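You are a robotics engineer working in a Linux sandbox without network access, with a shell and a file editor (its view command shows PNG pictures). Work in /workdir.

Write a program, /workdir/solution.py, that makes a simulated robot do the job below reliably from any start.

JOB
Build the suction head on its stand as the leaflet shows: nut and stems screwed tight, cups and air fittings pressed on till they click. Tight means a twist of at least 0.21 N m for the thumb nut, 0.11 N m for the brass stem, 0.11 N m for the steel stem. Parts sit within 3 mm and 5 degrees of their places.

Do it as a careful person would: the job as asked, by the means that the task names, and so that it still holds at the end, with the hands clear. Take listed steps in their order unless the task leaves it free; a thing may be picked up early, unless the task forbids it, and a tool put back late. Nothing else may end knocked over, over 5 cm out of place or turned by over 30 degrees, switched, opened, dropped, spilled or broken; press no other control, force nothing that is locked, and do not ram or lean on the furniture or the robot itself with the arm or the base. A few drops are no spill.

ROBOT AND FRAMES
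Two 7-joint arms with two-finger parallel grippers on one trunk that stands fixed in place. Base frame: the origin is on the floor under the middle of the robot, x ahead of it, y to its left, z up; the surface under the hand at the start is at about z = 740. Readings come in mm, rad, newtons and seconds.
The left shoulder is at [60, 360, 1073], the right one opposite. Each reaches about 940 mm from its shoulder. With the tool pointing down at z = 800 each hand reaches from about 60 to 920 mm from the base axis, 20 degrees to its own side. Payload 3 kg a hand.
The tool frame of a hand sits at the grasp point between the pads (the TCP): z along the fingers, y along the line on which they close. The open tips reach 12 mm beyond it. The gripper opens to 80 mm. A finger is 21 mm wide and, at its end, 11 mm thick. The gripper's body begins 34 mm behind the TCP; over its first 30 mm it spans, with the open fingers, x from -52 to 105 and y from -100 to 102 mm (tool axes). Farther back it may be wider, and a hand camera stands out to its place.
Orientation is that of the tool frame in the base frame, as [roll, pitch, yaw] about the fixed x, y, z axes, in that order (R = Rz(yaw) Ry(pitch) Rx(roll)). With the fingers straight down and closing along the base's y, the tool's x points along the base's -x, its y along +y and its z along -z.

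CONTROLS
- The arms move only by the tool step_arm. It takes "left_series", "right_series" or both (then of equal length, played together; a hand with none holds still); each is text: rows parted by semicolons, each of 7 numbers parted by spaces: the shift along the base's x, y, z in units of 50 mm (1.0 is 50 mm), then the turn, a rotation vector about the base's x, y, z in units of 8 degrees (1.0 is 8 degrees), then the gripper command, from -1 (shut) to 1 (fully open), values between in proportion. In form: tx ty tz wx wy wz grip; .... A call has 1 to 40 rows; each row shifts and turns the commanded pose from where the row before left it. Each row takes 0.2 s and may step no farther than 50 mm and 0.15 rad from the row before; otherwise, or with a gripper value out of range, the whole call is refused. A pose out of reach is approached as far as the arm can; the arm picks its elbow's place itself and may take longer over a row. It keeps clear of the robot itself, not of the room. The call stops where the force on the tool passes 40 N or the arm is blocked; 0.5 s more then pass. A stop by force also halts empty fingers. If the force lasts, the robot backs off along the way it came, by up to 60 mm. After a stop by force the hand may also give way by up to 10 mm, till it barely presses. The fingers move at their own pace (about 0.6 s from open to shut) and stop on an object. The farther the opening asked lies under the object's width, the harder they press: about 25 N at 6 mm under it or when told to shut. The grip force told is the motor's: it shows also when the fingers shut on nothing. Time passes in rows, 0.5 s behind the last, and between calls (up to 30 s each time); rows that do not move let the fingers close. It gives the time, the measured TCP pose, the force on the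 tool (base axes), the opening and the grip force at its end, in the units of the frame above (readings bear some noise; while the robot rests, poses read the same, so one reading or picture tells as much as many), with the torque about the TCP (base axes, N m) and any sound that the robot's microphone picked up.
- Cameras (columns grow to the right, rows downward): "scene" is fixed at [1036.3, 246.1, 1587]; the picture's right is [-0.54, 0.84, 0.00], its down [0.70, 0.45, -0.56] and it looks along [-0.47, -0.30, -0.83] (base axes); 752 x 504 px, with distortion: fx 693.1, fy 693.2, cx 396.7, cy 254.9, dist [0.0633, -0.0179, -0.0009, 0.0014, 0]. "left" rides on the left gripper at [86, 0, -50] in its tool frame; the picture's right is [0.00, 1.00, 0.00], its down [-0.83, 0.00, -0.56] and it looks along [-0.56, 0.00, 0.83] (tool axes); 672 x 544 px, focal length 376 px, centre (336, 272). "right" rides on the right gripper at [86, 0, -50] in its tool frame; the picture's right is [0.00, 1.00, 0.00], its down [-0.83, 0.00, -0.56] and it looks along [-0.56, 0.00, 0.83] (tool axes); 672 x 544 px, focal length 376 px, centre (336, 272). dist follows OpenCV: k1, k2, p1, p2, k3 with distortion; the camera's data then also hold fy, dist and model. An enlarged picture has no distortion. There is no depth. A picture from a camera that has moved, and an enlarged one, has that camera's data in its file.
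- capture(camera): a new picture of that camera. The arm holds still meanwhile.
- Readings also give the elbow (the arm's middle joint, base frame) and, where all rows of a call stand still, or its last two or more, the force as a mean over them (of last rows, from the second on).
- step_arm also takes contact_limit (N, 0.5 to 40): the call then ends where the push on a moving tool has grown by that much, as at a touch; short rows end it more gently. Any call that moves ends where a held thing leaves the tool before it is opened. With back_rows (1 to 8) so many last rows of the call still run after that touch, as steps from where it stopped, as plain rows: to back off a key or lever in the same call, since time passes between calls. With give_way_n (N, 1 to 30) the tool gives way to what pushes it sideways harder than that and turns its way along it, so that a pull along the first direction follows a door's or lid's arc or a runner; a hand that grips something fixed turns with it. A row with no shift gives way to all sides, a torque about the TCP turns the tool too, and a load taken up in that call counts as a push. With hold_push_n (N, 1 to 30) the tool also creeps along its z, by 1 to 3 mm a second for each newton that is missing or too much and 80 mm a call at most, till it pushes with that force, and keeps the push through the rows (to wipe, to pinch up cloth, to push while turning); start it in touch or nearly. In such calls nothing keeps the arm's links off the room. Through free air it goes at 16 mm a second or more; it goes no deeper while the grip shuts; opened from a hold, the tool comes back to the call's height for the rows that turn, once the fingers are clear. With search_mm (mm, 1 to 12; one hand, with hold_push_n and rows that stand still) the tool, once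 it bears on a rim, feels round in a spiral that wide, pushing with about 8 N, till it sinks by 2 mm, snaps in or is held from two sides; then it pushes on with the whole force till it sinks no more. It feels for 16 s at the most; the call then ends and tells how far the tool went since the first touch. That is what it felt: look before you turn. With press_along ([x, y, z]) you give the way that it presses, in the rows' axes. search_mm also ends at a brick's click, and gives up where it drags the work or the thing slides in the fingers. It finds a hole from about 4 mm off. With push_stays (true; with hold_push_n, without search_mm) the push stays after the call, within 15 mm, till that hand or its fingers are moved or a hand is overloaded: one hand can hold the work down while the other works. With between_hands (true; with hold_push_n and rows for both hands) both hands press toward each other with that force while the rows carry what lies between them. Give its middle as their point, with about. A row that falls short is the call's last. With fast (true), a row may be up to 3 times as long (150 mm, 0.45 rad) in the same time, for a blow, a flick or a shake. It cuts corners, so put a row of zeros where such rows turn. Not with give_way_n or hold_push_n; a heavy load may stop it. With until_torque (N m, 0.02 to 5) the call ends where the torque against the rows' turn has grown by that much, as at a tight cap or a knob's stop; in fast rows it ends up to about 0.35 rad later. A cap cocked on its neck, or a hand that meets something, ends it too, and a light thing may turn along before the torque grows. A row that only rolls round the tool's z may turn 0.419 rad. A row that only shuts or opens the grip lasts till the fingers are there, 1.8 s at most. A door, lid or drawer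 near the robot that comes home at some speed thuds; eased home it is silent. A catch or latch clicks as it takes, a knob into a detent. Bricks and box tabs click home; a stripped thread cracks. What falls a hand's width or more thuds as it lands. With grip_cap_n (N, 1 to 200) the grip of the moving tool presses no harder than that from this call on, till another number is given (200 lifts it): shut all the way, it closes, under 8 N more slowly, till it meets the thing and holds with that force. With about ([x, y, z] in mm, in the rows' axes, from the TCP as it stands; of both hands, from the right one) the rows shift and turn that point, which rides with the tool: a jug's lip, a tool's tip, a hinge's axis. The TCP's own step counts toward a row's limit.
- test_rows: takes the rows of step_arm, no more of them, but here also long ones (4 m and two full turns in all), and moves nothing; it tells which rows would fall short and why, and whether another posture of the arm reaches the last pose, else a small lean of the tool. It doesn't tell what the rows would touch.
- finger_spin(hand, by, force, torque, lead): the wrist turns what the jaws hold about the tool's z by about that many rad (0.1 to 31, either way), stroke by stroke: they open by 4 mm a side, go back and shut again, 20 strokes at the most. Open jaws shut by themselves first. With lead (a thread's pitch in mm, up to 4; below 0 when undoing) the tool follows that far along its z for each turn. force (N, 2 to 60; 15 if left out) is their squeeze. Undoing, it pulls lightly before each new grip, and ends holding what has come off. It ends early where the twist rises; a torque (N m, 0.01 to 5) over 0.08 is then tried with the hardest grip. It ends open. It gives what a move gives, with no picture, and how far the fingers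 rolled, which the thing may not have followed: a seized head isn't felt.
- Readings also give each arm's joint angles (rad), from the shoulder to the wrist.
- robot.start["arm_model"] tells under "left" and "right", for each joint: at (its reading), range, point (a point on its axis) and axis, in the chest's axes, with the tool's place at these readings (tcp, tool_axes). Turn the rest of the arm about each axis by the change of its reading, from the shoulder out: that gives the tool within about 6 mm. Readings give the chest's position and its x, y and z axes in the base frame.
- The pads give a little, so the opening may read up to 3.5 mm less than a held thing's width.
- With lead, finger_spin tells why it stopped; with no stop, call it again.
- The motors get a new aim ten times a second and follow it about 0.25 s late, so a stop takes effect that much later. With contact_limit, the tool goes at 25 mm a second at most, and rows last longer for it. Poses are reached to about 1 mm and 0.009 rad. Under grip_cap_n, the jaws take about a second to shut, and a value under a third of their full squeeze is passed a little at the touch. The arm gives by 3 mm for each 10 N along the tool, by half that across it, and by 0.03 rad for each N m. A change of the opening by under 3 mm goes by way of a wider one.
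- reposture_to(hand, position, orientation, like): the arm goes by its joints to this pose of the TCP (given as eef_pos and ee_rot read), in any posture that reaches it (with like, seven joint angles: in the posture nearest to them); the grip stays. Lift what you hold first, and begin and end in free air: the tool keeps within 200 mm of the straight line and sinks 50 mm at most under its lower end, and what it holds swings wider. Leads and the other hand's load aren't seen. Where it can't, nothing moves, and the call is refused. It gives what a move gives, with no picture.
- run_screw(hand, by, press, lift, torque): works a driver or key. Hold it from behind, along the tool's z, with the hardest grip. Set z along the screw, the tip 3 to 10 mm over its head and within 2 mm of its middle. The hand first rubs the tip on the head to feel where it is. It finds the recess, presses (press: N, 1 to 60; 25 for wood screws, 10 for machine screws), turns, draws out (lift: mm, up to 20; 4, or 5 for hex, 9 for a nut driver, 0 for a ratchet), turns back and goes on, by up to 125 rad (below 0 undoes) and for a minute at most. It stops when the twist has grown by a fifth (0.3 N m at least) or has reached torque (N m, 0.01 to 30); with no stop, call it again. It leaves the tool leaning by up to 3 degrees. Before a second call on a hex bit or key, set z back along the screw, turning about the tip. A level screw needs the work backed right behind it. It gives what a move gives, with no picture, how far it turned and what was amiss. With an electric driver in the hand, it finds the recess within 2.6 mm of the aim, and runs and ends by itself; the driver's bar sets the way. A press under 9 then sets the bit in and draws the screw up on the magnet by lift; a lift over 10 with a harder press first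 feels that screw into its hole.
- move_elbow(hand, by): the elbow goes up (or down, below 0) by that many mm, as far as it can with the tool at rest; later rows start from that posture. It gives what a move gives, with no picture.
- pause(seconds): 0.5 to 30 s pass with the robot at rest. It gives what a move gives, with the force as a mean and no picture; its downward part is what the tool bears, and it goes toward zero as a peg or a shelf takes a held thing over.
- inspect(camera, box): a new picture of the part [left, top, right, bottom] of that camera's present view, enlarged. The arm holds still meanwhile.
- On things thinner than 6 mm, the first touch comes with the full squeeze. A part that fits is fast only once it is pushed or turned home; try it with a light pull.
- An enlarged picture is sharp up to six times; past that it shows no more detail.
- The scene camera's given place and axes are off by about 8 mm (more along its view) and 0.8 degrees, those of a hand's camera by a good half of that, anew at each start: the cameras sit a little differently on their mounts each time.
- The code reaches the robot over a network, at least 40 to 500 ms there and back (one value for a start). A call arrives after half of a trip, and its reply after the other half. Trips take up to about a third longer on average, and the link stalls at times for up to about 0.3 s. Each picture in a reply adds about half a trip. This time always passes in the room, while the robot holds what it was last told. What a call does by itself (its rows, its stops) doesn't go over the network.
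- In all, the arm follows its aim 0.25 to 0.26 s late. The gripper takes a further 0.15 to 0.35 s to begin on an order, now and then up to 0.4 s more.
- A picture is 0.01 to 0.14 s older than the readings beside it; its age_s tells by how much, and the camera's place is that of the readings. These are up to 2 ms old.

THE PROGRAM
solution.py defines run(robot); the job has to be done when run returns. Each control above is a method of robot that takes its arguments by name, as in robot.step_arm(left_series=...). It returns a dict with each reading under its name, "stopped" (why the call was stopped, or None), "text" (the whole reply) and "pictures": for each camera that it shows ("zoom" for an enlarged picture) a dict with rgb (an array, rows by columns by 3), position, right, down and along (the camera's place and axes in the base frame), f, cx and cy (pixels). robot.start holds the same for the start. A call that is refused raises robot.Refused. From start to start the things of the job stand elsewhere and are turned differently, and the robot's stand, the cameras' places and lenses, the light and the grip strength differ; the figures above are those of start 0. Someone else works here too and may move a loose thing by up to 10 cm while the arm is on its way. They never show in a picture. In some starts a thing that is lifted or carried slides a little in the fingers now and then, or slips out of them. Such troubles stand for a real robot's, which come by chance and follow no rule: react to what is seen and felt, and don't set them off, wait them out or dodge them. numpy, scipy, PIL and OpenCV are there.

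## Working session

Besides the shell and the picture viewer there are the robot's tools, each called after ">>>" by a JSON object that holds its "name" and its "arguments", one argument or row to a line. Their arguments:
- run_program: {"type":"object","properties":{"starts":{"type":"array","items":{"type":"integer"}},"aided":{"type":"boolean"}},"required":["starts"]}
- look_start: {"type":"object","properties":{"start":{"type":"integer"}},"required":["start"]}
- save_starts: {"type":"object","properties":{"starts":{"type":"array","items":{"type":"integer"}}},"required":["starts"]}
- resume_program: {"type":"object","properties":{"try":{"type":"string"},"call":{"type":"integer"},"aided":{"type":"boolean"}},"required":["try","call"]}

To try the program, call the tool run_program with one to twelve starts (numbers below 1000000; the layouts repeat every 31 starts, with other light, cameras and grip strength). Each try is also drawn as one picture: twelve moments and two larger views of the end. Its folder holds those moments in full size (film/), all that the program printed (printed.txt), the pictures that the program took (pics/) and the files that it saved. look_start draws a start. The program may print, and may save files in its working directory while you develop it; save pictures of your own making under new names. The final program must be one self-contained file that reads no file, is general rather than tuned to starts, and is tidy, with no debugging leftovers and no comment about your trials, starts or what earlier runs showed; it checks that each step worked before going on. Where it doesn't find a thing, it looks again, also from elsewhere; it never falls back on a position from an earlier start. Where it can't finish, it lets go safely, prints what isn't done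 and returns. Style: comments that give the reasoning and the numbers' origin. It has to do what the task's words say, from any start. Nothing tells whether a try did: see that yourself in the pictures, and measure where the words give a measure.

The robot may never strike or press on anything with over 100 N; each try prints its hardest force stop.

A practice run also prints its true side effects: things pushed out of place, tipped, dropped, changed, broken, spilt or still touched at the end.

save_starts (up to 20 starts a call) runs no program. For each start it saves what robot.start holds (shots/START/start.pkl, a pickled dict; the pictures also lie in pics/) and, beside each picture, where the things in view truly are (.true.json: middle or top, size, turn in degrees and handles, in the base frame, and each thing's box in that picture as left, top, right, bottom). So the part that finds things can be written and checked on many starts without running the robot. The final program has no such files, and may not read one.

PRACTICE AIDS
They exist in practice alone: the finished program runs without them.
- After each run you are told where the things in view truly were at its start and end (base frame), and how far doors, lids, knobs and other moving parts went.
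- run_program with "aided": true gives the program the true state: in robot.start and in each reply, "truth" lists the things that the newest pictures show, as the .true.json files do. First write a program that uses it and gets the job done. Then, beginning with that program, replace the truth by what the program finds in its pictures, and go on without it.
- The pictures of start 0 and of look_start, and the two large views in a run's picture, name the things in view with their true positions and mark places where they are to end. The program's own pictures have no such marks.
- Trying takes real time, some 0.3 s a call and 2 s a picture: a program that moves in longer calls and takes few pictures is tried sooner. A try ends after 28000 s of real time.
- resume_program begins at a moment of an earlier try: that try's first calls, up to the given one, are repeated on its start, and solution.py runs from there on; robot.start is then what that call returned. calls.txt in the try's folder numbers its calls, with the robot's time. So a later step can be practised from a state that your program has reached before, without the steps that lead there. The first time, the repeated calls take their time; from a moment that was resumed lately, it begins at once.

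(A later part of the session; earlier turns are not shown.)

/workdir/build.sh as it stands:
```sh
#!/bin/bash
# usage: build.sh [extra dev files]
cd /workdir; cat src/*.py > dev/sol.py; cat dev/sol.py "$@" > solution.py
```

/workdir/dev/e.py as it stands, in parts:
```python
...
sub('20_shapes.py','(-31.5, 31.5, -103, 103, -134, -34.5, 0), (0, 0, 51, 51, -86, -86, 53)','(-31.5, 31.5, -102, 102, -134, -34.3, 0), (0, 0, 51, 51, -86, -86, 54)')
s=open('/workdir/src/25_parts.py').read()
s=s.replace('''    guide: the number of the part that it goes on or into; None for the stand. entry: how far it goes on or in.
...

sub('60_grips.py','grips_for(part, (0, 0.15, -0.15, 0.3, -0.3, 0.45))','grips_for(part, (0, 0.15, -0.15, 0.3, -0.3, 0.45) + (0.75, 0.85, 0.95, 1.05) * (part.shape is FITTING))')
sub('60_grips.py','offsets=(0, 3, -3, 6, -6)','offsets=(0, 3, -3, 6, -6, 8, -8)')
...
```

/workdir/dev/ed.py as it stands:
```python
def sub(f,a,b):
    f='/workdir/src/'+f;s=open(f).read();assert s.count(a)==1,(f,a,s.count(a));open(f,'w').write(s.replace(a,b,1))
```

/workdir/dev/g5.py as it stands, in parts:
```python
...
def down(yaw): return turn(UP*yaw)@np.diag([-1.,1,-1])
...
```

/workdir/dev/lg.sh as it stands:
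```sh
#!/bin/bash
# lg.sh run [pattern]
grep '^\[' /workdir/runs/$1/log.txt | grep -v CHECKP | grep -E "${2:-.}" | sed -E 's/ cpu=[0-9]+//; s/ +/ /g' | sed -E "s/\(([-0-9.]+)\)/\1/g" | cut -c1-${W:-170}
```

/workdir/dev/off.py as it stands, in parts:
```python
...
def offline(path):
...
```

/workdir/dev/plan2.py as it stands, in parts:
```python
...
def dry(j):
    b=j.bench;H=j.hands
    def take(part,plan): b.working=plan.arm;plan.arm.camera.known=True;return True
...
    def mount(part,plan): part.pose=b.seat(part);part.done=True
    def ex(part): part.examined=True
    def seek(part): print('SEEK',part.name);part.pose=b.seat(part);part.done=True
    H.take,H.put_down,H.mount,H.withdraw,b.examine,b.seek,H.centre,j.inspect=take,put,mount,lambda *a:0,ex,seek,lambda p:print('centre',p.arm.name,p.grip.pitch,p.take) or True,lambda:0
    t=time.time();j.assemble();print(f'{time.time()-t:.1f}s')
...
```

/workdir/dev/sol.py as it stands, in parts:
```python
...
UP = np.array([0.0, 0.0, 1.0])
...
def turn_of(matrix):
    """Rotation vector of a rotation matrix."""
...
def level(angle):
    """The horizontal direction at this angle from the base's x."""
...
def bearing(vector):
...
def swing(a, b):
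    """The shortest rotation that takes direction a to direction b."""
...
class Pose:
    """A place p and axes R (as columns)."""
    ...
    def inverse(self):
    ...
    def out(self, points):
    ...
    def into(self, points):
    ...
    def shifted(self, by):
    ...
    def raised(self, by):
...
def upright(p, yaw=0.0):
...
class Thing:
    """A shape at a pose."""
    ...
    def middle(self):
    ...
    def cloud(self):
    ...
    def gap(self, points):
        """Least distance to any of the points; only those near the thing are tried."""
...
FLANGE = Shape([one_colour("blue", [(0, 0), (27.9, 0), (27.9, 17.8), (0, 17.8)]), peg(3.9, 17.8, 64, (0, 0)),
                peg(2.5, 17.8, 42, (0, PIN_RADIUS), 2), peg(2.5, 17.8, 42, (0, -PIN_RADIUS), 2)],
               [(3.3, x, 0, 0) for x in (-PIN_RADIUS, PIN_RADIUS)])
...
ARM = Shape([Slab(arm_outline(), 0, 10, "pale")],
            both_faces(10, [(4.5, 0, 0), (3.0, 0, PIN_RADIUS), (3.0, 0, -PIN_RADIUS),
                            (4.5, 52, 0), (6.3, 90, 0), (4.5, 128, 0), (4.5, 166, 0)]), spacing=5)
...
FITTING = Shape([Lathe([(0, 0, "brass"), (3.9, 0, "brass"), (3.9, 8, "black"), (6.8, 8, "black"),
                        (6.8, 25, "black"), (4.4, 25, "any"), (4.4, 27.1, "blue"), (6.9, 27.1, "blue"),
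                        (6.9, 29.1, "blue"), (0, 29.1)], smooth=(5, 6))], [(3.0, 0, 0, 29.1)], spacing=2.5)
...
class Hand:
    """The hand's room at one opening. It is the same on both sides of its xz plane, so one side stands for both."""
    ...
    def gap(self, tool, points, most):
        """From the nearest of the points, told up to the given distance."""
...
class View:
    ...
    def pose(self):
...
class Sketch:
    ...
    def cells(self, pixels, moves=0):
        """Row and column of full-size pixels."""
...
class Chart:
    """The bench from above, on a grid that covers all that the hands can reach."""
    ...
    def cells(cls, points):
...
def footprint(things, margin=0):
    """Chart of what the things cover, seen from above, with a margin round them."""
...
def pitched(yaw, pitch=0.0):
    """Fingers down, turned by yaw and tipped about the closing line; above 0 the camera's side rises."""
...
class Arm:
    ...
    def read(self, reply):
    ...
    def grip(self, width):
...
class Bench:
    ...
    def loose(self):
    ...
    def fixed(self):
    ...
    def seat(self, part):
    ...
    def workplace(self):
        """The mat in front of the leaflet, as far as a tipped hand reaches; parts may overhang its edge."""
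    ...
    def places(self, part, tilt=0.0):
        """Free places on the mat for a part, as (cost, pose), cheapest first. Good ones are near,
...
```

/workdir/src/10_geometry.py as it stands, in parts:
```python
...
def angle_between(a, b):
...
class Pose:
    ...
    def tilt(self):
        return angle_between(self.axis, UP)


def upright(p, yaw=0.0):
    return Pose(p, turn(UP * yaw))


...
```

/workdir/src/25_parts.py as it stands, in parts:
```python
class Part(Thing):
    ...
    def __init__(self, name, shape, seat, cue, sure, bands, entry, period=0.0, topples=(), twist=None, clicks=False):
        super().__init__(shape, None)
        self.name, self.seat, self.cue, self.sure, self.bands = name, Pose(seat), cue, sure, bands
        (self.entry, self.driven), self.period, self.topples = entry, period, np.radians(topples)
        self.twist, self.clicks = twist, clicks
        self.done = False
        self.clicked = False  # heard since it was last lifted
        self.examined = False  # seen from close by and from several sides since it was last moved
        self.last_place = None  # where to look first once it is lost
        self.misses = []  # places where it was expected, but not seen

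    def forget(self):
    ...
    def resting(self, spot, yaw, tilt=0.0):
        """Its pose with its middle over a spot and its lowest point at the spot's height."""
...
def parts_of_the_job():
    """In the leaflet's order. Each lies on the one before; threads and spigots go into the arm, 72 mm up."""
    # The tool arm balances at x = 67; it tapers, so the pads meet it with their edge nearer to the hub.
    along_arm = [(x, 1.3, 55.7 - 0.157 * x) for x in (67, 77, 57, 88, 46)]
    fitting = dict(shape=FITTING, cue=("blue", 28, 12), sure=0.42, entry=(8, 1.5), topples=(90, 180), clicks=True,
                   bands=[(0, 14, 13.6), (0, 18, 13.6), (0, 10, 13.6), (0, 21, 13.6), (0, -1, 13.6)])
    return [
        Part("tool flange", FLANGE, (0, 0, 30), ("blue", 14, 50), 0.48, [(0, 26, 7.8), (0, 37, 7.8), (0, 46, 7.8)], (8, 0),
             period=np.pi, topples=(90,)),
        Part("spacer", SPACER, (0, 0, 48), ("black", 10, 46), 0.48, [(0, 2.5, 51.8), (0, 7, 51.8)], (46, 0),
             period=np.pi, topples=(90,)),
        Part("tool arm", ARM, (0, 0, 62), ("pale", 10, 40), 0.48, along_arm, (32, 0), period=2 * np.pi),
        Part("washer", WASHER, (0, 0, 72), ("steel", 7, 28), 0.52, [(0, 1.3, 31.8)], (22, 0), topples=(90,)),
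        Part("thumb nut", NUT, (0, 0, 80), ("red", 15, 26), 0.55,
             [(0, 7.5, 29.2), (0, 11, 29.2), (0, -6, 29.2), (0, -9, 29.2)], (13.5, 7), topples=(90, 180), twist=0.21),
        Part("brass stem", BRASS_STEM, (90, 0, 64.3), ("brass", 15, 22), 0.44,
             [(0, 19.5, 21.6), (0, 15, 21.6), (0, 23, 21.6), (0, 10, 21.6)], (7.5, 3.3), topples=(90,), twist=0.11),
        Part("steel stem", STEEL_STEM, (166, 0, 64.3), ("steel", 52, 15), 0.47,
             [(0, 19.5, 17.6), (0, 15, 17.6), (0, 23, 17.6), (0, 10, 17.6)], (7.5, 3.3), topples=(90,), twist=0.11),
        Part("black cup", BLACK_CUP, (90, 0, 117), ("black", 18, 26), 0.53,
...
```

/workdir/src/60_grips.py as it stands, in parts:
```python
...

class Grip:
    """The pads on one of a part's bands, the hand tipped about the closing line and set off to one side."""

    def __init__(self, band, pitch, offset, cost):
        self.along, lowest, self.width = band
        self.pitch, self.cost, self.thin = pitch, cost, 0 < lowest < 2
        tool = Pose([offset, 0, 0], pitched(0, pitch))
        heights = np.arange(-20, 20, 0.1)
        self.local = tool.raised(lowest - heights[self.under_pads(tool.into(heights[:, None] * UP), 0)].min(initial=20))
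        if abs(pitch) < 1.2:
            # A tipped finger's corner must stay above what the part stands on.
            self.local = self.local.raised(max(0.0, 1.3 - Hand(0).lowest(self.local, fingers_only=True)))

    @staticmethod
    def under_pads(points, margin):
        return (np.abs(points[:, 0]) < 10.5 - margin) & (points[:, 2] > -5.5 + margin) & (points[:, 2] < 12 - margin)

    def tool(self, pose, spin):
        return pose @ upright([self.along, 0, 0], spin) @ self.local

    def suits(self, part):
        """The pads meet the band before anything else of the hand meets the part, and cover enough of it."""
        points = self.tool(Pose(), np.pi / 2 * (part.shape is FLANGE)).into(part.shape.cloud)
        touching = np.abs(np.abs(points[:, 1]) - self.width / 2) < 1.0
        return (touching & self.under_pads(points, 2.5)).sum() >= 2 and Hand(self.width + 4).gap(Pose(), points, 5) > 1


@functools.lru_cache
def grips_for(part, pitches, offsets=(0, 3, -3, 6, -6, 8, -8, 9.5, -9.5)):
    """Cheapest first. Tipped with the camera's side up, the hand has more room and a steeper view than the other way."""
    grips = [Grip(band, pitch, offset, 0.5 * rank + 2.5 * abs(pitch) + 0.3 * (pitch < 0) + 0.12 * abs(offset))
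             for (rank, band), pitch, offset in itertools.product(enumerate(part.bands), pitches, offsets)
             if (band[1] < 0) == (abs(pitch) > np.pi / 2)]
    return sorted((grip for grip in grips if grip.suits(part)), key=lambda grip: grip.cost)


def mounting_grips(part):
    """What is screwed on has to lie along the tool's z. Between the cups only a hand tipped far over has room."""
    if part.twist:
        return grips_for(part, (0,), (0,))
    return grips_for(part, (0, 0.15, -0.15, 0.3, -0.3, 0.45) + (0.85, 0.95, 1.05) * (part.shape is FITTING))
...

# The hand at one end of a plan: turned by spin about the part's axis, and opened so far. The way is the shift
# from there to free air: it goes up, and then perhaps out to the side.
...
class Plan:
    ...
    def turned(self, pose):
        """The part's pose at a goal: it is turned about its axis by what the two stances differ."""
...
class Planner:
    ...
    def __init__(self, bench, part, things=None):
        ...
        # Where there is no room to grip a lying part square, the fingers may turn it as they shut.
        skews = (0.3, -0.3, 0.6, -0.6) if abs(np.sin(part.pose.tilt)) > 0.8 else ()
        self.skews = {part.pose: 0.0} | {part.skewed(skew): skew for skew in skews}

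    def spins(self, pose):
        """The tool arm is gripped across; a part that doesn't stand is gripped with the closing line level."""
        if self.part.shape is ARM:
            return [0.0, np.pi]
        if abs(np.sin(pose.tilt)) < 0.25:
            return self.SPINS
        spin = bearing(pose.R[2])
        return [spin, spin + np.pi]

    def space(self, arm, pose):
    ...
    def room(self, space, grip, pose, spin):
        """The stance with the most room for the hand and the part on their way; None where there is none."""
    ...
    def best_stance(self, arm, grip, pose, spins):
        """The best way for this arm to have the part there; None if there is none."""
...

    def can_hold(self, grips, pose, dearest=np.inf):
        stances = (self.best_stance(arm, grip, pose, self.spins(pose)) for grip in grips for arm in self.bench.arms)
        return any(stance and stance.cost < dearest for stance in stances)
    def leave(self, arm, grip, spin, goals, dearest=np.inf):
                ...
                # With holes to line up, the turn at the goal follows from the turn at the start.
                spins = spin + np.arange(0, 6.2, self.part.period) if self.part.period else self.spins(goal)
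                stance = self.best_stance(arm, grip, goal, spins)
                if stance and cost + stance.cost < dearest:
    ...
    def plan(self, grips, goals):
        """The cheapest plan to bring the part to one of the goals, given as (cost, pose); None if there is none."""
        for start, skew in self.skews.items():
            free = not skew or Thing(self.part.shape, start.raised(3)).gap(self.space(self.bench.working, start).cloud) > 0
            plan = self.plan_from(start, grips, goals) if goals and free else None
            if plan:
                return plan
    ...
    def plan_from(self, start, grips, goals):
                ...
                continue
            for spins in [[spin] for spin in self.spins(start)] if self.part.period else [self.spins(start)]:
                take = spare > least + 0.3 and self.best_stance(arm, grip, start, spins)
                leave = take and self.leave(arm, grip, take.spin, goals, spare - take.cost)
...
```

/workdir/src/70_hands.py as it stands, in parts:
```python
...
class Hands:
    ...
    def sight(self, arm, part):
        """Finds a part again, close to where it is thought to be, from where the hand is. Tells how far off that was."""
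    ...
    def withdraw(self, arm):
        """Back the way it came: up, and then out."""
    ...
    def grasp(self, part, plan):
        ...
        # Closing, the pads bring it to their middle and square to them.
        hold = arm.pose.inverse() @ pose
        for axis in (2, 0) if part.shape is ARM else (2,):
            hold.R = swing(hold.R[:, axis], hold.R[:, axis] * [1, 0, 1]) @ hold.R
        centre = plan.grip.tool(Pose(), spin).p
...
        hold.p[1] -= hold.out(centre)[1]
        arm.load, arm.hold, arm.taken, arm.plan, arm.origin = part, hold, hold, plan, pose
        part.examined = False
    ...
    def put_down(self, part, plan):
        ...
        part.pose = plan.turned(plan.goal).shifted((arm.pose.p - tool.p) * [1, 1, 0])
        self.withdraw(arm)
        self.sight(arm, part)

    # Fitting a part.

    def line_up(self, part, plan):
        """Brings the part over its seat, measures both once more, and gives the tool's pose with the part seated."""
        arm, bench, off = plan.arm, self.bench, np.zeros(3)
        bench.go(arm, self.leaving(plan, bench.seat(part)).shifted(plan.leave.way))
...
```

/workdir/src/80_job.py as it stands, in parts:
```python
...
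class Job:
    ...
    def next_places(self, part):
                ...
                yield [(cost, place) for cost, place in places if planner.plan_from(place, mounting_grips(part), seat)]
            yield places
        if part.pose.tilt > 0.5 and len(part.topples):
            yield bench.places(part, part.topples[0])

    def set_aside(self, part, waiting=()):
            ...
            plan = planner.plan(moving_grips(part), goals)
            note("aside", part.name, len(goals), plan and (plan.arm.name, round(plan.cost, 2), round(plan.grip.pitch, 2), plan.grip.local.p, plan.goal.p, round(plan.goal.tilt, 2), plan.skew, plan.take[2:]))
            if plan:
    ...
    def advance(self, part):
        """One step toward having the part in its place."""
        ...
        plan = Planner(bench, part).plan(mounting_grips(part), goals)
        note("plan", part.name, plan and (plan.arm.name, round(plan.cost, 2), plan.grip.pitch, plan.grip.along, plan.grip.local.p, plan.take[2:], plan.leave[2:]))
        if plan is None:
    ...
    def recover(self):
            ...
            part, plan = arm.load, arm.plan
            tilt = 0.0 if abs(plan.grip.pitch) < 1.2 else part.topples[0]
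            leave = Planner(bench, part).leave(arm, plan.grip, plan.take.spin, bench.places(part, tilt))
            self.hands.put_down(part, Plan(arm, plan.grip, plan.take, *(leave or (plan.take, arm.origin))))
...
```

```bash
cd /workdir && W=150 dev/lg.sh 023_start12 'black cup|gone' | head -14; W=150 dev/lg.sh 023_start3 'outer|gone|>>' | head -32; grep CHECKP runs/023_start12/log.txt | sed -n '12,16p'; cat dev/pics.py
```

```text
[28 t=32] search black cup 0.564 [794.55 -55.66 749.1 ] 0.000
[67 t=107] aside black cup 8 ('right', 2.18, 0, ([ 0., 0., 25.]), ([ 472. , -107.99, 739.75]), 0.0, 0.0, (47.8, ([ 0., 0., 50.])))
[82 t=137] sight black cup [-0.39 -0.61 -0. ] 0.000 0.752 0.577
[87 t=145] hold black cup 0.000 [-0. 0. -0.43] 0.000 0.549 0.536 31.500
[90 t=153] put down black cup [ 0.39 0.4 -0.18] [ 0.3 -0.2 0.4] True
[93 t=157] sight black cup [-0.74 0.76 -0. ] -0.000 0.855 0.603
[259 t=798] plan black cup ('right', 0.0, 0, 0, ([ 0., 0., 25.]), (47.8, ([ 0., 0., 50.])), (47.8, ([ 0., 0., 50.])))
[261 t=804] sight black cup [-6. 6. 0.] 0.000 0.000 0.009
[261 t=804] SETBACK the black cup isn't where it should be
[267 t=814] search black cup 0.573 [435.42 -17.9 765.93] 3.131
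[273 t=825] examined black cup [-0.14 0.46 -0.8 ] 3.131 3.135 0.824 0.623
[273 t=825] aside black cup 24 None
[273 t=825] SETBACK there is no way to grip the black cup
[279 t=848] search black cup 0.586 [435.1 -17.4 765.75] 3.134
[28 t=33] search outer air fitting 0.419 [ 378.04 -190.28 741.6 ] 0.000
[275 t=858] >> heard: snap
[368 t=1008] plan outer air fitting ('left', 7.68, 1.05, 0, ([ 6. , 0. , 27.6]), (27.6, ([ 0., 0., 50.])), (17.6, ([ 0.8, -70. , 12. ])))
[371 t=1035] sight outer air fitting [ 1.05 -0.13 0. ] -0.000 0.902 0.351
[376 t=1044] hold outer air fitting 0.000 [ 0. -0. 0.19] 0.000 0.543 0.206 12.700
[376 t=1044] hold outer air fitting -1.500 [ 0. -0. 1.8] 0.000 0.533 0.231 12.700
[377 t=1048] >> heard: thud
[379 t=1051] SETBACK the outer air fitting has slipped
[386 t=1062] search outer air fitting 0.462 [ 455.97 -170.11 745.46] 1.566
[392 t=1074] examined outer air fitting [-0.33 0.43 -0.39] 1.566 1.586 0.621 0.504
[392 t=1074] aside outer air fitting 6 None
[392 t=1074] aside outer air fitting 8 None
[392 t=1074] aside outer air fitting 24 None
[392 t=1074] SETBACK there is no way to grip the outer air fitting
[398 t=1113] search outer air fitting 0.487 [ 456.02 -169.97 745.08] 1.555
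[404 t=1125] examined outer air fitting [0.03 0.03 1.69] 1.555 1.588 0.738 0.528
[404 t=1125] aside outer air fitting 6 None
[404 t=1125] aside outer air fitting 8 None
[404 t=1125] aside outer air fitting 24 None
[404 t=1125] SETBACK there is no way to grip the outer air fitting
[410 t=1163] search outer air fitting 0.432 [ 454.71 -169.79 747. ] 1.608
[416 t=1175] examined outer air fitting [ 1.35 -0.17 -0.42] 1.608 1.586 0.765 0.546
[416 t=1175] aside outer air fitting 6 None
[416 t=1175] aside outer air fitting 8 None
[416 t=1175] aside outer air fitting 24 None
[416 t=1175] SETBACK there is no way to grip the outer air fitting
[422 t=1214] search outer air fitting 0.491 [ 456.07 -169.98 745.95] 1.568
[428 t=1225] examined outer air fitting [-0.01 0.07 0.55] 1.568 1.591 0.722 0.538
[428 t=1225] aside outer air fitting 6 None
[428 t=1225] aside outer air fitting 8 None
[428 t=1225] aside outer air fitting 24 None
[428 t=1225] SETBACK there is no way to grip the outer air fitting
[162 t=275 cpu=35] CHECKPOINT step mount the thumb nut
[173 t=289 cpu=36] CHECKPOINT over thumb nut
[189 t=470 cpu=38] CHECKPOINT step mount the brass stem
[195 t=481 cpu=39] CHECKPOINT step mount the brass stem
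[208 t=508 cpu=43] CHECKPOINT step mount the brass stem
import sys,cv2,glob,numpy as np,re
def picture_of(run,call):
    t=[l for l in open(f'/workdir/runs/{run}/texts.txt') if re.match(r'#\d+ (inspect|capture)',l)]
    k=[int(l.split()[0][1:]) for l in t].index(call)
    fs=sorted(glob.glob(f'/workdir/runs/{run}/pics/*.png'),key=lambda f:int(f.split('/')[-1].split('_')[0]))
    fs=[f for f in fs if int(f.split('/')[-1].split('_')[0])>0]
    return fs[k+len(fs)-len(t)]
if __name__=='__main__':
    ims=[];run=None
    for a in sys.argv[1:]:
        if 'start' in a: run=a;continue
        im=cv2.resize(cv2.imread(picture_of(run,int(a))),(440,356),interpolation=cv2.INTER_AREA);im=(255*(im/255)**.7).astype('u1');cv2.putText(im,a,(4,16),0,.6,(0,255,255),2);ims.append(im)
    n=min(3,len(ims));ims+=[ims[0]*0]*(-len(ims)%n)
    cv2.imwrite('/workdir/v/a.png',np.vstack([np.hstack(ims[i:i+n]) for i in range(0,len(ims),n)]))
```

```bash
cd /workdir && python3 dev/pics.py 023_start12 92 261 269 271 273 023_start3 392; ls runs/023_start12/state_2[67]* runs/023_start3/state_39* runs/023_start6/state_13*
```

```text
runs/023_start12/state_261.pkl
runs/023_start12/state_267.pkl
runs/023_start12/state_273.pkl
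runs/023_start12/state_279.pkl
runs/023_start3/state_392.pkl
runs/023_start3/state_398.pkl
runs/023_start6/state_130.pkl
runs/023_start6/state_136.pklTraceback (most recent call last):
  File "/workdir/dev/pics.py", line 12, in <module>
    im=cv2.resize(cv2.imread(picture_of(run,int(a))),(440,356),interpolation=cv2.INTER_AREA);im=(255*(im/255)**.7).astype('u1');cv2.putText(im,a,(4,16),0,.6,(0,255,255),2);ims.append(im)
                             ~~~~~~~~~~^^^^^^^^^^^^
  File "/workdir/dev/pics.py", line 4, in picture_of
    k=[int(l.split()[0][1:]) for l in t].index(call)
ValueError: 92 is not in list
```

View /workdir/v/a.png

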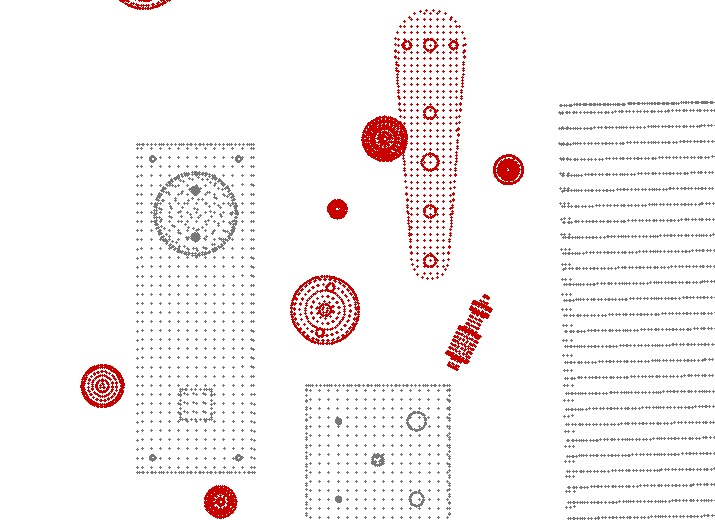

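```bash
cd /workdir && python3 dev/pics.py 023_start12 93 269 271 273 023_start3 390 392
```

```text
(no output)
```

View /workdir/v/a.png

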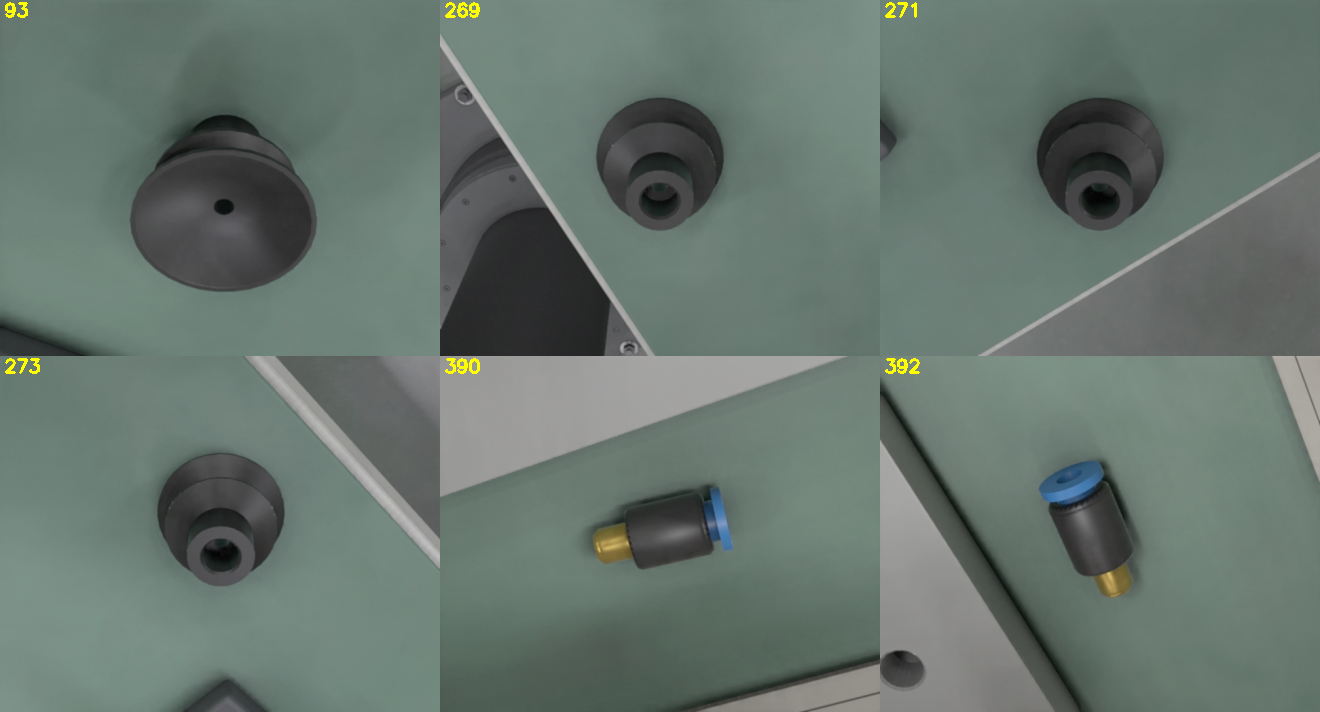

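```bash
cd /workdir && python3 - <<'P'
import sys;sys.path.insert(0,'/workdir/dev')
from ed import sub
s=open('/workdir/src/60_grips.py').read()
a=s.index('class Grip:');b=s.index('# The hand at one end of a plan')
s=s[:a]+'''class Grip:
    """The tool's pose on a part that has spin 0, and the width between the pads."""

    def __init__(self, local, width, cost, along=0.0, thin=False):
        self.local, self.width, self.cost, self.along, self.thin = local, width, cost, along, thin
        self.endwise = abs(local.R[2, 1]) > 0.5

    def tool(self, pose, spin):
        return pose @ upright([self.along, 0, 0], spin) @ self.local

    def suits(self, part):
        """The pads meet the part before anything else of the hand does, and cover enough of it."""
        points = self.tool(Pose(), np.pi / 2 * (part.shape is FLANGE)).into(part.shape.cloud)
        touching = np.abs(np.abs(points[:, 1]) - self.width / 2) < 1.0
        held = points[touching & under_pads(points, 2.5), 1]
        return held.min(initial=0) < 0 < held.max(initial=0) and Hand(self.width + 4).gap(Pose(), points, 5) > 1


def under_pads(points, margin):
    return (np.abs(points[:, 0]) < 10.5 - margin) & (points[:, 2] > -5.5 + margin) & (points[:, 2] < 12 - margin)


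def band_grip(band, pitch, offset, cost):
    """The pads on one of a part's bands, the hand tipped about the closing line and set off to one side."""
    along, lowest, width = band
    tool, heights = Pose([offset, 0, 0], pitched(0, pitch)), np.arange(-20, 20, 0.1)
    tool = tool.raised(lowest - heights[under_pads(tool.into(heights[:, None] * UP), 0)].min(initial=20))
    if abs(pitch) < 1.2:
        # A tipped finger's corner must stay above what the part stands on.
        tool = tool.raised(max(0.0, 1.3 - Hand(0).lowest(tool, fingers_only=True)))
    return Grip(tool, width, cost, along, 0 < lowest < 2)


@functools.lru_cache(None)
def band_grips(part, pitches, offsets=(0, 3, -3, 6, -6, 8, -8, 9.5, -9.5)):
    """Cheapest first. Tipped with the camera's side up, the hand has more room and a steeper view than the other way."""
    grips = [band_grip(band, pitch, offset, 0.5 * rank + 2.5 * abs(pitch) + 0.3 * (pitch < 0) + 0.12 * abs(offset))
             for (rank, band), pitch, offset in itertools.product(enumerate(part.bands), pitches, offsets)
             if (band[1] < 0) == (abs(pitch) > np.pi / 2)]
    return sorted((grip for grip in grips if grip.suits(part)), key=lambda grip: grip.cost)


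@functools.lru_cache(None)
def end_grips(part):
    """A lying part between its two ends, for where there is no room beside it."""
    height = part.shape.cloud[:, 2].max()
    grips = [Grip(Pose([above, aside, height / 2], [[0, 0, -1], [-side, 0, 0], [0, side, 0]]), height, 3 + 0.12 * (above + abs(aside)))
             for above, aside, side in itertools.product((0, 3, 5, 7, 9), (0, 4, -4, 8, -8), (1, -1))]
    return sorted((grip for grip in grips if grip.suits(part)), key=lambda grip: grip.cost)


def mounting_grips(part):
    """What is screwed on has to lie along the tool's z. Between the cups only a hand tipped far over has room."""
    if part.twist:
        return band_grips(part, (0,), (0,))
    return band_grips(part, (0, 0.15, -0.15, 0.3, -0.3, 0.45) + (0.85, 0.95, 1.05) * (part.shape is FITTING))


def moving_grips(part):
    """To set a lying part up, the hand is tipped one way as it takes it and the other way as it sets it down."""
    if part.pose.tilt < 0.5:
        return band_grips(part, (0, 0.15, -0.15, 0.3, -0.3, 0.45, -0.45, 0.6, 0.75, 0.9))
    grips = band_grips(part, tuple(side * pitch for pitch in np.arange(0.3, 2.9, 0.075) for side in (1, -1)))
    return grips + end_grips(part) * (abs(np.sin(part.pose.tilt)) > 0.8)


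'''+s[b:]
open('/workdir/src/60_grips.py','w').write(s)
sub('60_grips.py','''    def spins(self, pose):
        """The tool arm is gripped across; a part that doesn't stand is gripped with the closing line level."""
        if self.part.shape is ARM:
            return [0.0, np.pi]
        if abs(np.sin(pose.tilt)) < 0.25:
            return self.SPINS
        spin = bearing(pose.R[2])
        return [spin, spin + np.pi]
''','''    def spins(self, grip, pose):
        """The tool arm is gripped across; a part that doesn't stand is gripped with the closing line level."""
        if self.part.shape is ARM:
            return [0.0, np.pi]
        if abs(np.sin(pose.tilt)) < 0.25:
            return [] if grip.endwise else self.SPINS
        return bearing(pose.R[2]) + np.array([0, 0.3, -0.3, 0.6, -0.6] if grip.endwise else [0, np.pi])
''')
sub('60_grips.py','self.best_stance(arm, grip, pose, self.spins(pose))','self.best_stance(arm, grip, pose, self.spins(grip, pose))')
sub('60_grips.py','''                spins = spin + np.arange(0, 6.2, self.part.period) if self.part.period else self.spins(goal)
''','''                keyed = self.part.period and goal.tilt < 0.01
                spins = spin + np.arange(0, 6.2, self.part.period) if keyed else self.spins(grip, goal)
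''')
sub('60_grips.py','''            for spins in [[spin] for spin in self.spins(start)] if self.part.period else [self.spins(start)]:
''','''            every = self.spins(grip, start)
            for spins in [[spin] for spin in every] if self.part.period else [every]:
''')
sub('70_hands.py','''        hold = arm.pose.inverse() @ pose
        for axis in (2, 0) if part.shape is ARM else (2,):
            hold.R = swing(hold.R[:, axis], hold.R[:, axis] * [1, 0, 1]) @ hold.R
        centre = plan.grip.tool(Pose(), spin).p
        hold.p += arm.pose.into(pose.out(centre)) - hold.out(centre)
        hold.p[1] -= hold.out(centre)[1]
''','''        hold, pads = arm.pose.inverse() @ pose, plan.grip.tool(Pose(), spin)
        centre = hold.out(pads.p)
        hold = hold.turned(turn_of(swing(hold.R @ pads.R[:, 1], [0, 1, 0])), centre).shifted(-centre * [0, 1, 0])
''')
sub('70_hands.py','''        self.withdraw(arm)
        self.sight(arm, part)

    # Fitting''','''        self.withdraw(arm)
        if plan.goal.tilt > 0.01:
            # On its side it settles and may roll, so it is looked for anew.
            part.forget()
        else:
            self.sight(arm, part)

    # Fitting''')
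sub('80_job.py','''            yield bench.places(part, part.topples[0])
''','''            # The hand can turn it by little more than a right angle; let go a bit short, it drops on its side.
            for short in (0.0, 0.3, 0.55):
                yield bench.places(part, part.topples[0] + short) if part.pose.tilt > 2.1 or not short else []
''')
sub('80_job.py','''            tilt = 0.0 if abs(plan.grip.pitch) < 1.2 else part.topples[0]
            leave = Planner(bench, part).leave(arm, plan.grip, plan.take.spin, bench.places(part, tilt))''','''            leave = Planner(bench, part).leave(arm, plan.grip, plan.take.spin, bench.places(part, round(plan.goal.tilt, 2)))''')
sub('80_job.py','round(plan.grip.pitch, 2), plan.grip.local.p','plan.grip.local.axis, plan.grip.local.p')
sub('80_job.py','plan.grip.pitch, plan.grip.along','plan.grip.local.axis, plan.grip.along')
sub('25_parts.py','topples=(90, 180), twist=0.21','topples=(90, 180, 57), twist=0.21')
P
sed -i 's/p.grip.pitch/p.grip.local.axis/' dev/plan2.py
cat > dev/k5.py <<'E'
# random toppled parts: can the planner get them mounted?
from plan2 import *
import random
def trial(state,k,tilt,seed,verbose=False):
    j=offline(state);b=j.bench;H=j.hands;rng=np.random.default_rng(seed)
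    for a in b.arms: a.load=None;a.hover=None;a.camera.known=True
    for q in b.parts[:k]: q.pose=b.seat(q);q.done=True
    for q in b.parts[k:]: q.pose=None;q.done=False;q.last_place=None;q.clicked=False
    p=b.parts[k];b.bare[:]=True
    G=Chart.GRID[b.workplace()&(b.mat>10)&(np.linalg.norm((Chart.GRID-b.stand.middle)[...,:2],axis=2)<270)]
    while True:
        p.pose=p.resting(G[rng.integers(len(G))]+UP*b.table,rng.uniform(0,6.28),tilt)
        if not footprint(b.fixed(),1)[Chart.cells(p.cloud)].any(): break
    start=p.middle;steps=[];gaps=[round(t.gap(p.cloud)) for t in b.fixed()[:3]]
    def take(part,plan): steps.append(f"{'E' if plan.grip.endwise else 'g'}{plan.skew or ''}>{np.degrees(plan.goal.tilt):.0f}");return True
    def put(part,plan): part.pose=plan.turned(plan.goal) if plan.goal.tilt<.01 else part.resting(np.r_[plan.goal.out(part.shape.middle)[:2],b.table],plan.goal.yaw if plan.goal.tilt<1.5 else bearing(plan.goal.axis),part.topples[0])
    def mount(part,plan): part.done=True
    H.take,H.put_down,H.mount=take,put,mount;b.examine=lambda q:setattr(q,'examined',True)
    n=sol.note;sol.note=n if verbose else lambda *w:0;t=time.time()
    try:
        for _ in range(7):
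            if not p.done: j.advance(p)
    except Setback as e: steps.append('FAIL')
    sol.note=n
    return f"{p.name[:9]} {np.degrees(tilt):.0f} s{seed} {start[:2].round()} {gaps} {' '.join(steps)} {'' if p.done else 'NOT'} {time.time()-t:.0f}s"
if __name__=='__main__':
    for a in sys.argv[1:]:
        k,t,*S=map(int,a.split(','))
        for s in S: print(trial(['runs/023_start3/state_392.pkl','runs/023_start12/state_273.pkl'][s%2],k,np.radians(t),s),flush=True)
E
./build.sh dev/harness.py; cat > dev/par.sh <<'E'
#!/bin/bash
# usage: par.sh script args...   (splits the args over two processes)
s=$1; shift; a=(); b=(); i=0
for x in "$@"; do if (( i++ % 2 )); then b+=("$x"); else a+=("$x"); fi; done
T=${T:-550} N=${N:-60} dev/r.sh $s "${a[@]}" > /tmp/a.txt 2>&1 & T=${T:-550} N=${N:-60} dev/r.sh $s "${b[@]}" > /tmp/b.txt 2>&1; wait; cat /tmp/a.txt /tmp/b.txt
E
dev/par.sh dev/k5.py 7,180,0,1 8,180,0,1 4,180,0,1 9,180,0,1 4,90,2,3 4,57,2,3 9,90,2,3,4,5 3,90,0,1 1,90,0 0,117,0,1
```

```text
Traceback (most recent call last):
  File "/workdir/dev/k5.py", line 29, in <module>
    for s in S: print(trial(['runs/023_start3/state_392.pkl','runs/023_start12/state_273.pkl'][s%2],k,np.radians(t),s),flush=True)
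                      ~~~~~^^^^^^^^^^^^^^^^^^^^^^^^^^^^^^^^^^^^^^^^^^^^^^^^^^^^^^^^^^^^^^^^^^^^^^^^^^^^^^^^^^^^^^^^^^^
  File "/workdir/dev/k5.py", line 22, in trial
    if not p.done: j.advance(p)
                   ~~~~~~~~~^^^
  File "/workdir/dev/sol.py", line 2127, in advance
    return self.set_aside(other or part)
           ~~~~~~~~~~~~~~^^^^^^^^^^^^^^^
  File "/workdir/dev/sol.py", line 2102, in set_aside
    plan = planner.plan(moving_grips(part), goals)
                        ~~~~~~~~~~~~^^^^^^
  File "/workdir/dev/sol.py", line 1637, in moving_grips
    return grips + end_grips(part) * (abs(np.sin(part.pose.tilt)) > 0.8)
                   ~~~~~~~~~~~~~~~~^~~~~~~~~~~~~~~~~~~~~~~~~~~~~~~~~~~~~
TypeError: can't multiply sequence by non-int of type 'numpy.bool'
Traceback (most recent call last):
  File "/workdir/dev/k5.py", line 29, in <module>
    for s in S: print(trial(['runs/023_start3/state_392.pkl','runs/023_start12/state_273.pkl'][s%2],k,np.radians(t),s),flush=True)
                      ~~~~~^^^^^^^^^^^^^^^^^^^^^^^^^^^^^^^^^^^^^^^^^^^^^^^^^^^^^^^^^^^^^^^^^^^^^^^^^^^^^^^^^^^^^^^^^^^
  File "/workdir/dev/k5.py", line 22, in trial
    if not p.done: j.advance(p)
                   ~~~~~~~~~^^^
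  File "/workdir/dev/sol.py", line 2127, in advance
    return self.set_aside(other or part)
           ~~~~~~~~~~~~~~^^^^^^^^^^^^^^^
  File "/workdir/dev/sol.py", line 2102, in set_aside
    plan = planner.plan(moving_grips(part), goals)
                        ~~~~~~~~~~~~^^^^^^
  File "/workdir/dev/sol.py", line 1637, in moving_grips
    return grips + end_grips(part) * (abs(np.sin(part.pose.tilt)) > 0.8)
                   ~~~~~~~~~~~~~~~~^~~~~~~~~~~~~~~~~~~~~~~~~~~~~~~~~~~~~
TypeError: can't multiply sequence by non-int of type 'numpy.bool'
```

```bash
cd /workdir && python3 - <<'P'
import sys;sys.path.insert(0,'/workdir/dev')
from ed import sub
sub('60_grips.py','return grips + end_grips(part) * (abs(np.sin(part.pose.tilt)) > 0.8)','return grips + end_grips(part) if part.pose.lying else grips')
sub('60_grips.py','if abs(np.sin(part.pose.tilt)) > 0.8 else ()','if part.pose.lying else ()')
sub('10_geometry.py','''        return angle_between(self.axis, UP)
''','''        return angle_between(self.axis, UP)

    @property
    def lying(self):
        return abs(self.axis[2]) < 0.6
''')
P
./build.sh dev/harness.py; dev/par.sh dev/k5.py 7,180,0,1 8,180,0,1 4,180,0,1 9,180,0,1 4,90,2,3 4,57,2,3 9,90,2,3,4,5 3,90,0,1 1,90,0 0,117,0,1
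```

```text
black cup 180 s0 [780. -72.] [55, 194, 71] g>100 g>0 g>0  24s
black cup 180 s1 [778.  66.] [42, 162, 98] g>100 g>0 g>0  21s
Traceback (most recent call last):
  File "/workdir/dev/k5.py", line 29, in <module>
    for s in S: print(trial(['runs/023_start3/state_392.pkl','runs/023_start12/state_273.pkl'][s%2],k,np.radians(t),s),flush=True)
                      ~~~~~^^^^^^^^^^^^^^^^^^^^^^^^^^^^^^^^^^^^^^^^^^^^^^^^^^^^^^^^^^^^^^^^^^^^^^^^^^^^^^^^^^^^^^^^^^^
  File "/workdir/dev/k5.py", line 22, in trial
    if not p.done: j.advance(p)
                   ~~~~~~~~~^^^
  File "/workdir/dev/sol.py", line 2131, in advance
    return self.set_aside(other or part)
           ~~~~~~~~~~~~~~^^^^^^^^^^^^^^^
  File "/workdir/dev/sol.py", line 2110, in set_aside
    others = [other for other in self.hindrances(part, moving_grips(part), goals) if other not in waiting]
                                 ~~~~~~~~~~~~~~~^^^^^^^^^^^^^^^^^^^^^^^^^^^^^^^^^
  File "/workdir/dev/sol.py", line 2074, in hindrances
    plan = Planner(self.bench, part, self.bench.fixed()).plan(grips, goals)
  File "/workdir/dev/sol.py", line 1759, in plan
    plan = self.plan_from(start, grips, goals) if goals and free else None
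           ~~~~~~~~~~~~~~^^^^^^^^^^^^^^^^^^^^^
  File "/workdir/dev/sol.py", line 1775, in plan_from
    leave = take and self.leave(arm, grip, take.spin, goals, spare - take.cost)
                     ~~~~~~~~~~^^^^^^^^^^^^^^^^^^^^^^^^^^^^^^^^^^^^^^^^^^^^^^^^
  File "/workdir/dev/sol.py", line 1749, in leave
    stance = self.best_stance(arm, grip, goal, spins)
  File "/workdir/dev/sol.py", line 1731, in best_stance
    stance = None if best and cost >= best.cost - 0.05 else self.room(space, grip, pose, spin)
                                                            ~~~~~~~~~^^^^^^^^^^^^^^^^^^^^^^^^^
  File "/workdir/dev/sol.py", line 1705, in room
    if space.hand_gap(tool, opening, 2) < 1.0:
       ~~~~~~~~~~~~~~^^^^^^^^^^^^^^^^^^
  File "/workdir/dev/sol.py", line 1234, in hand_gap
    return min(hand.lowest(tool) - self.table, hand.gap(tool, self.cloud, most))
                                               ~~~~~~~~^^^^^^^^^^^^^^^^^^^^^^^^
  File "/workdir/dev/sol.py", line 450, in gap
    local = local[(local[:, 2] < 12 + most) & (local[:, 1] < 105 + most) & (np.abs(local[:, 0] - 29) < 82 + most)]
                                                                            ~~~~~~^^^^^^^^^^^^^^^^^^
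KeyboardInterrupt
orange cu 180 s0 [780. -72.] [60, 199, 72] g>97 g>0 g>0  18s
orange cu 180 s1 [778.  66.] [47, 167, 101] g>97 g>80 g>0 g>0  88s
Traceback (most recent call last):
  File "/workdir/dev/k5.py", line 29, in <module>
    for s in S: print(trial(['runs/023_start3/state_392.pkl','runs/023_start12/state_273.pkl'][s%2],k,np.radians(t),s),flush=True)
                      ~~~~~^^^^^^^^^^^^^^^^^^^^^^^^^^^^^^^^^^^^^^^^^^^^^^^^^^^^^^^^^^^^^^^^^^^^^^^^^^^^^^^^^^^^^^^^^^^
  File "/workdir/dev/k5.py", line 22, in trial
    if not p.done: j.advance(p)
                   ~~~~~~~~~^^^
  File "/workdir/dev/sol.py", line 2131, in advance
    return self.set_aside(other or part)
           ~~~~~~~~~~~~~~^^^^^^^^^^^^^^^
  File "/workdir/dev/sol.py", line 2106, in set_aside
    plan = planner.plan(moving_grips(part), goals)
  File "/workdir/dev/sol.py", line 1759, in plan
    plan = self.plan_from(start, grips, goals) if goals and free else None
           ~~~~~~~~~~~~~~^^^^^^^^^^^^^^^^^^^^^
  File "/workdir/dev/sol.py", line 1774, in plan_from
    take = spare > least + 0.3 and self.best_stance(arm, grip, start, spins)
                                   ~~~~~~~~~~~~~~~~^^^^^^^^^^^^^^^^^^^^^^^^^
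  File "/workdir/dev/sol.py", line 1725, in best_stance
    if tool.axis[2] < -0.3 and arm.joints.may_reach(tool) and not tried:
                               ~~~~~~~~~~~~~~~~~~~~^^^^^^
  File "/workdir/dev/sol.py", line 1115, in may_reach
    return np.hypot(along, length(flange - along * pose.axis) - 88) < 715
           ~~~~~~~~^^^^^^^^^^^^^^^^^^^^^^^^^^^^^^^^^^^^^^^^^^^^^^^^
KeyboardInterrupt
```

```bash
cd /workdir && python3 - <<'P'
import sys;sys.path.insert(0,'/workdir/dev')
from ed import sub
sub('60_grips.py','''        for start, skew in self.skews.items():
            free = not skew or Thing(self.part.shape, start.raised(3)).gap(self.space(self.bench.working, start).cloud) > 0
            plan = self.plan_from(start, grips, goals) if goals and free else None
''','''        grips = [grip for grip in grips if goals and self.clears_table(grip, self.part.pose) and self.clears_table(grip, goals[0][1])]
        for start, skew in self.skews.items() if grips else ():
            free = not skew or Thing(self.part.shape, start.raised(3)).gap(self.space(self.bench.working, start).cloud) > 0
            plan = self.plan_from(start, grips, goals) if free else None
''')
sub('60_grips.py','''    def can_hold(self''','''    def clears_table(self, grip, pose):
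        """A quick first test, which holds for any place on the table."""
        tools = (grip.tool(pose, spin) for spin in self.spins(grip, pose)[:5])
        return any(tool.axis[2] < -0.3 and Hand(grip.width + 4).lowest(tool) > self.bench.table + 1 for tool in tools)

    def can_hold(self''')
sub('80_job.py','''        plan = Planner(self.bench, part, self.bench.fixed()).plan(grips, goals)
''','''        plan = Planner(self.bench, part, self.bench.fixed()).plan(grips, goals) if self.bench.loose() != [part] else None
''')
P
./build.sh dev/harness.py; T=400 dev/par.sh dev/k5.py 4,180,0,1 9,180,0,1 4,90,2,3 4,57,2,3 9,90,2,3,4,5 3,90,0,1 1,90,0 0,117,0,1 | grep -v "^ "
```

```text
thumb nut 180 s0 [780. -72.] [55, 196, 70] g>107 E>90 E>90 E>90 E>90 E>90 NOT 18s
thumb nut 180 s1 [778.  66.] [44, 164, 97] g>107 E>90 E>90 E>90 E>90 E>90 NOT 18s
thumb nut 90 s2 [772. 100.] [17, 241, 204] E>90 E>90 E>90 E>90 E>90 E>90 NOT 18s
thumb nut 90 s3 [774. -46.] [33, 85, 125] E>90 E>90 E>90 E>90 E>90 E>90 NOT 18s
inner air 90 s2 [772. 100.] [22, 248, 207] E>90 E>90 E>90 E>90 E>90 E>90 NOT 52s
inner air 90 s3 [774. -46.] [39, 87, 126] E>90 E>90 E>90 E>90 E>90 E>90 NOT 49s
inner air 90 s4 [ 718. -160.] [87, 142, 64] E>90 E>90 E>90 E>90 E>90 E>90 NOT 56s
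inner air 90 s5 [ 772. -164.] [114, 48, 50] g>90 E>90 E>90 E>90 E>90 E>90 NOT 51s
spacer 90 s0 [780. -72.] [46, 185, 55] g>0 g>0  2s
inner air 180 s0 [780. -72.] [63, 204, 74] g>107 E>90 E>90 E>90 E>90 E>90 NOT 53s
inner air 180 s1 [778.  66.] [52, 172, 102] g>107 E>90 E>90 E>90 E>90 E>90 NOT 40s
thumb nut 57 s2 [772. 100.] [18, 241, 204] g>0 g>0  3s
thumb nut 57 s3 [774. -46.] [33, 85, 125] g>0 g>0  3s
washer 90 s0 [780. -72.] [56, 195, 68] g>90 g>90 g>90 g>90 g>90 g>90 NOT 12s
washer 90 s1 [778.  66.] [50, 163, 102] E>90 E>90 E>90 E>90 g>90 g>90 NOT 13s
tool flan 117 s0 [780. -72.] [50, 184, 39] FAIL NOT 4s
tool flan 117 s1 [778.  66.] [31, 141, 73] FAIL NOT 4s
```

```bash
cd /workdir && python3 - <<'P'
import sys;sys.path.insert(0,'/workdir/dev')
from ed import sub
sub('60_grips.py','9.5, -9.5))','9.5, -9.5, 11, -11))')
sub('60_grips.py','np.arange(0.3, 2.9, 0.075)','np.arange(0.3, 2.9, 0.05)')
sub('80_job.py','''            yield places
''','''            yield places
        if part.pose.tilt > 0.5 and part.leeway > 0.25:
            yield from (bench.places(part, share * part.leeway) for share in (0.5, 1))
''')
sub('25_parts.py','''        self.done = False
        self.clicked''','''        # Let go at less than this tilt, it drops onto its foot: 0.6 of the angle at which it would tip over.
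        self.leeway = 0.6 * np.arctan2(np.abs(shape.cloud[shape.cloud[:, 2] < 0.1, 1]).max(), shape.middle[2])
        self.done = False
        self.clicked''')
P
sed -i 's/part.pose=plan.turned(plan.goal) if plan.goal.tilt<.01 else/part.pose=plan.turned(plan.goal) if plan.goal.tilt<.01 else part.resting(np.r_[plan.goal.out(part.shape.middle)[:2],b.table],0) if plan.goal.tilt<.85 else/' dev/k5.py
./build.sh dev/harness.py; T=500 dev/par.sh dev/k5.py 4,180,0,1 9,180,0,1 4,90,2,3 10,90,2,3 9,90,4,5,6,7 3,90,0,1 6,90,8,9,10,11 8,80,8,9,10,11 | grep -v "^ "
```

```text
thumb nut 180 s0 [780. -72.] [55, 196, 70] g>107 g>28 g>0  9s
thumb nut 180 s1 [778.  66.] [44, 164, 97] g>107 g>28 g>0  10s
thumb nut 90 s2 [772. 100.] [17, 241, 204] g>14 g>0  10s
thumb nut 90 s3 [774. -46.] [33, 85, 125] g>14 g>0  6s
inner air 90 s4 [ 718. -160.] [87, 142, 64] g-0.3>0 g>0  12s
inner air 90 s5 [ 772. -164.] [114, 48, 50] g0.3>0 g>0  12s
inner air 90 s6 [684. 134.] [31, 196, 213] g0.6>0 g>0  12s
inner air 90 s7 [834.  42.] [74, 192, 64] g>90 E>90 g>0 g>0  35s
steel ste 90 s8 [714. -36.] [31, 120, 62] g-0.3>0 g>0  4s
steel ste 90 s9 [798.  -2.] [38, 114, 33] g>0 g>0  4s
steel ste 90 s10 [742. -86.] [34, 158, 117] g0.3>0 g>0  4s
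steel ste 90 s11 [ 502. -116.] [37, 23, 137] g>0 g>0  4s
inner air 180 s0 [780. -72.] [63, 204, 74] g>107 g-0.6>0 g>0  13s
inner air 180 s1 [778.  66.] [52, 172, 102] g>107 E>90 g>0 g>0  24s
outer air 90 s2 [772. 100.] [22, 248, 207] g-0.3>0 g>0  105s
outer air 90 s3 [774. -46.] [39, 87, 126] g>0 g>0  94s
washer 90 s0 [780. -72.] [56, 195, 68] g>23 g>0  2s
washer 90 s1 [778.  66.] [50, 163, 102] g0.3>23 g>0  3s
orange cu 80 s8 [714. -36.] [30, 136, 68] g>0 g>0  4s
orange cu 80 s9 [798.  -2.] [40, 130, 140] g>0 g>0  3s
orange cu 80 s10 [742. -86.] [34, 162, 38] g0.3>0 g>0  3s
orange cu 80 s11 [ 502. -116.] [44, 33, 151] g>0 g>0  2s
```

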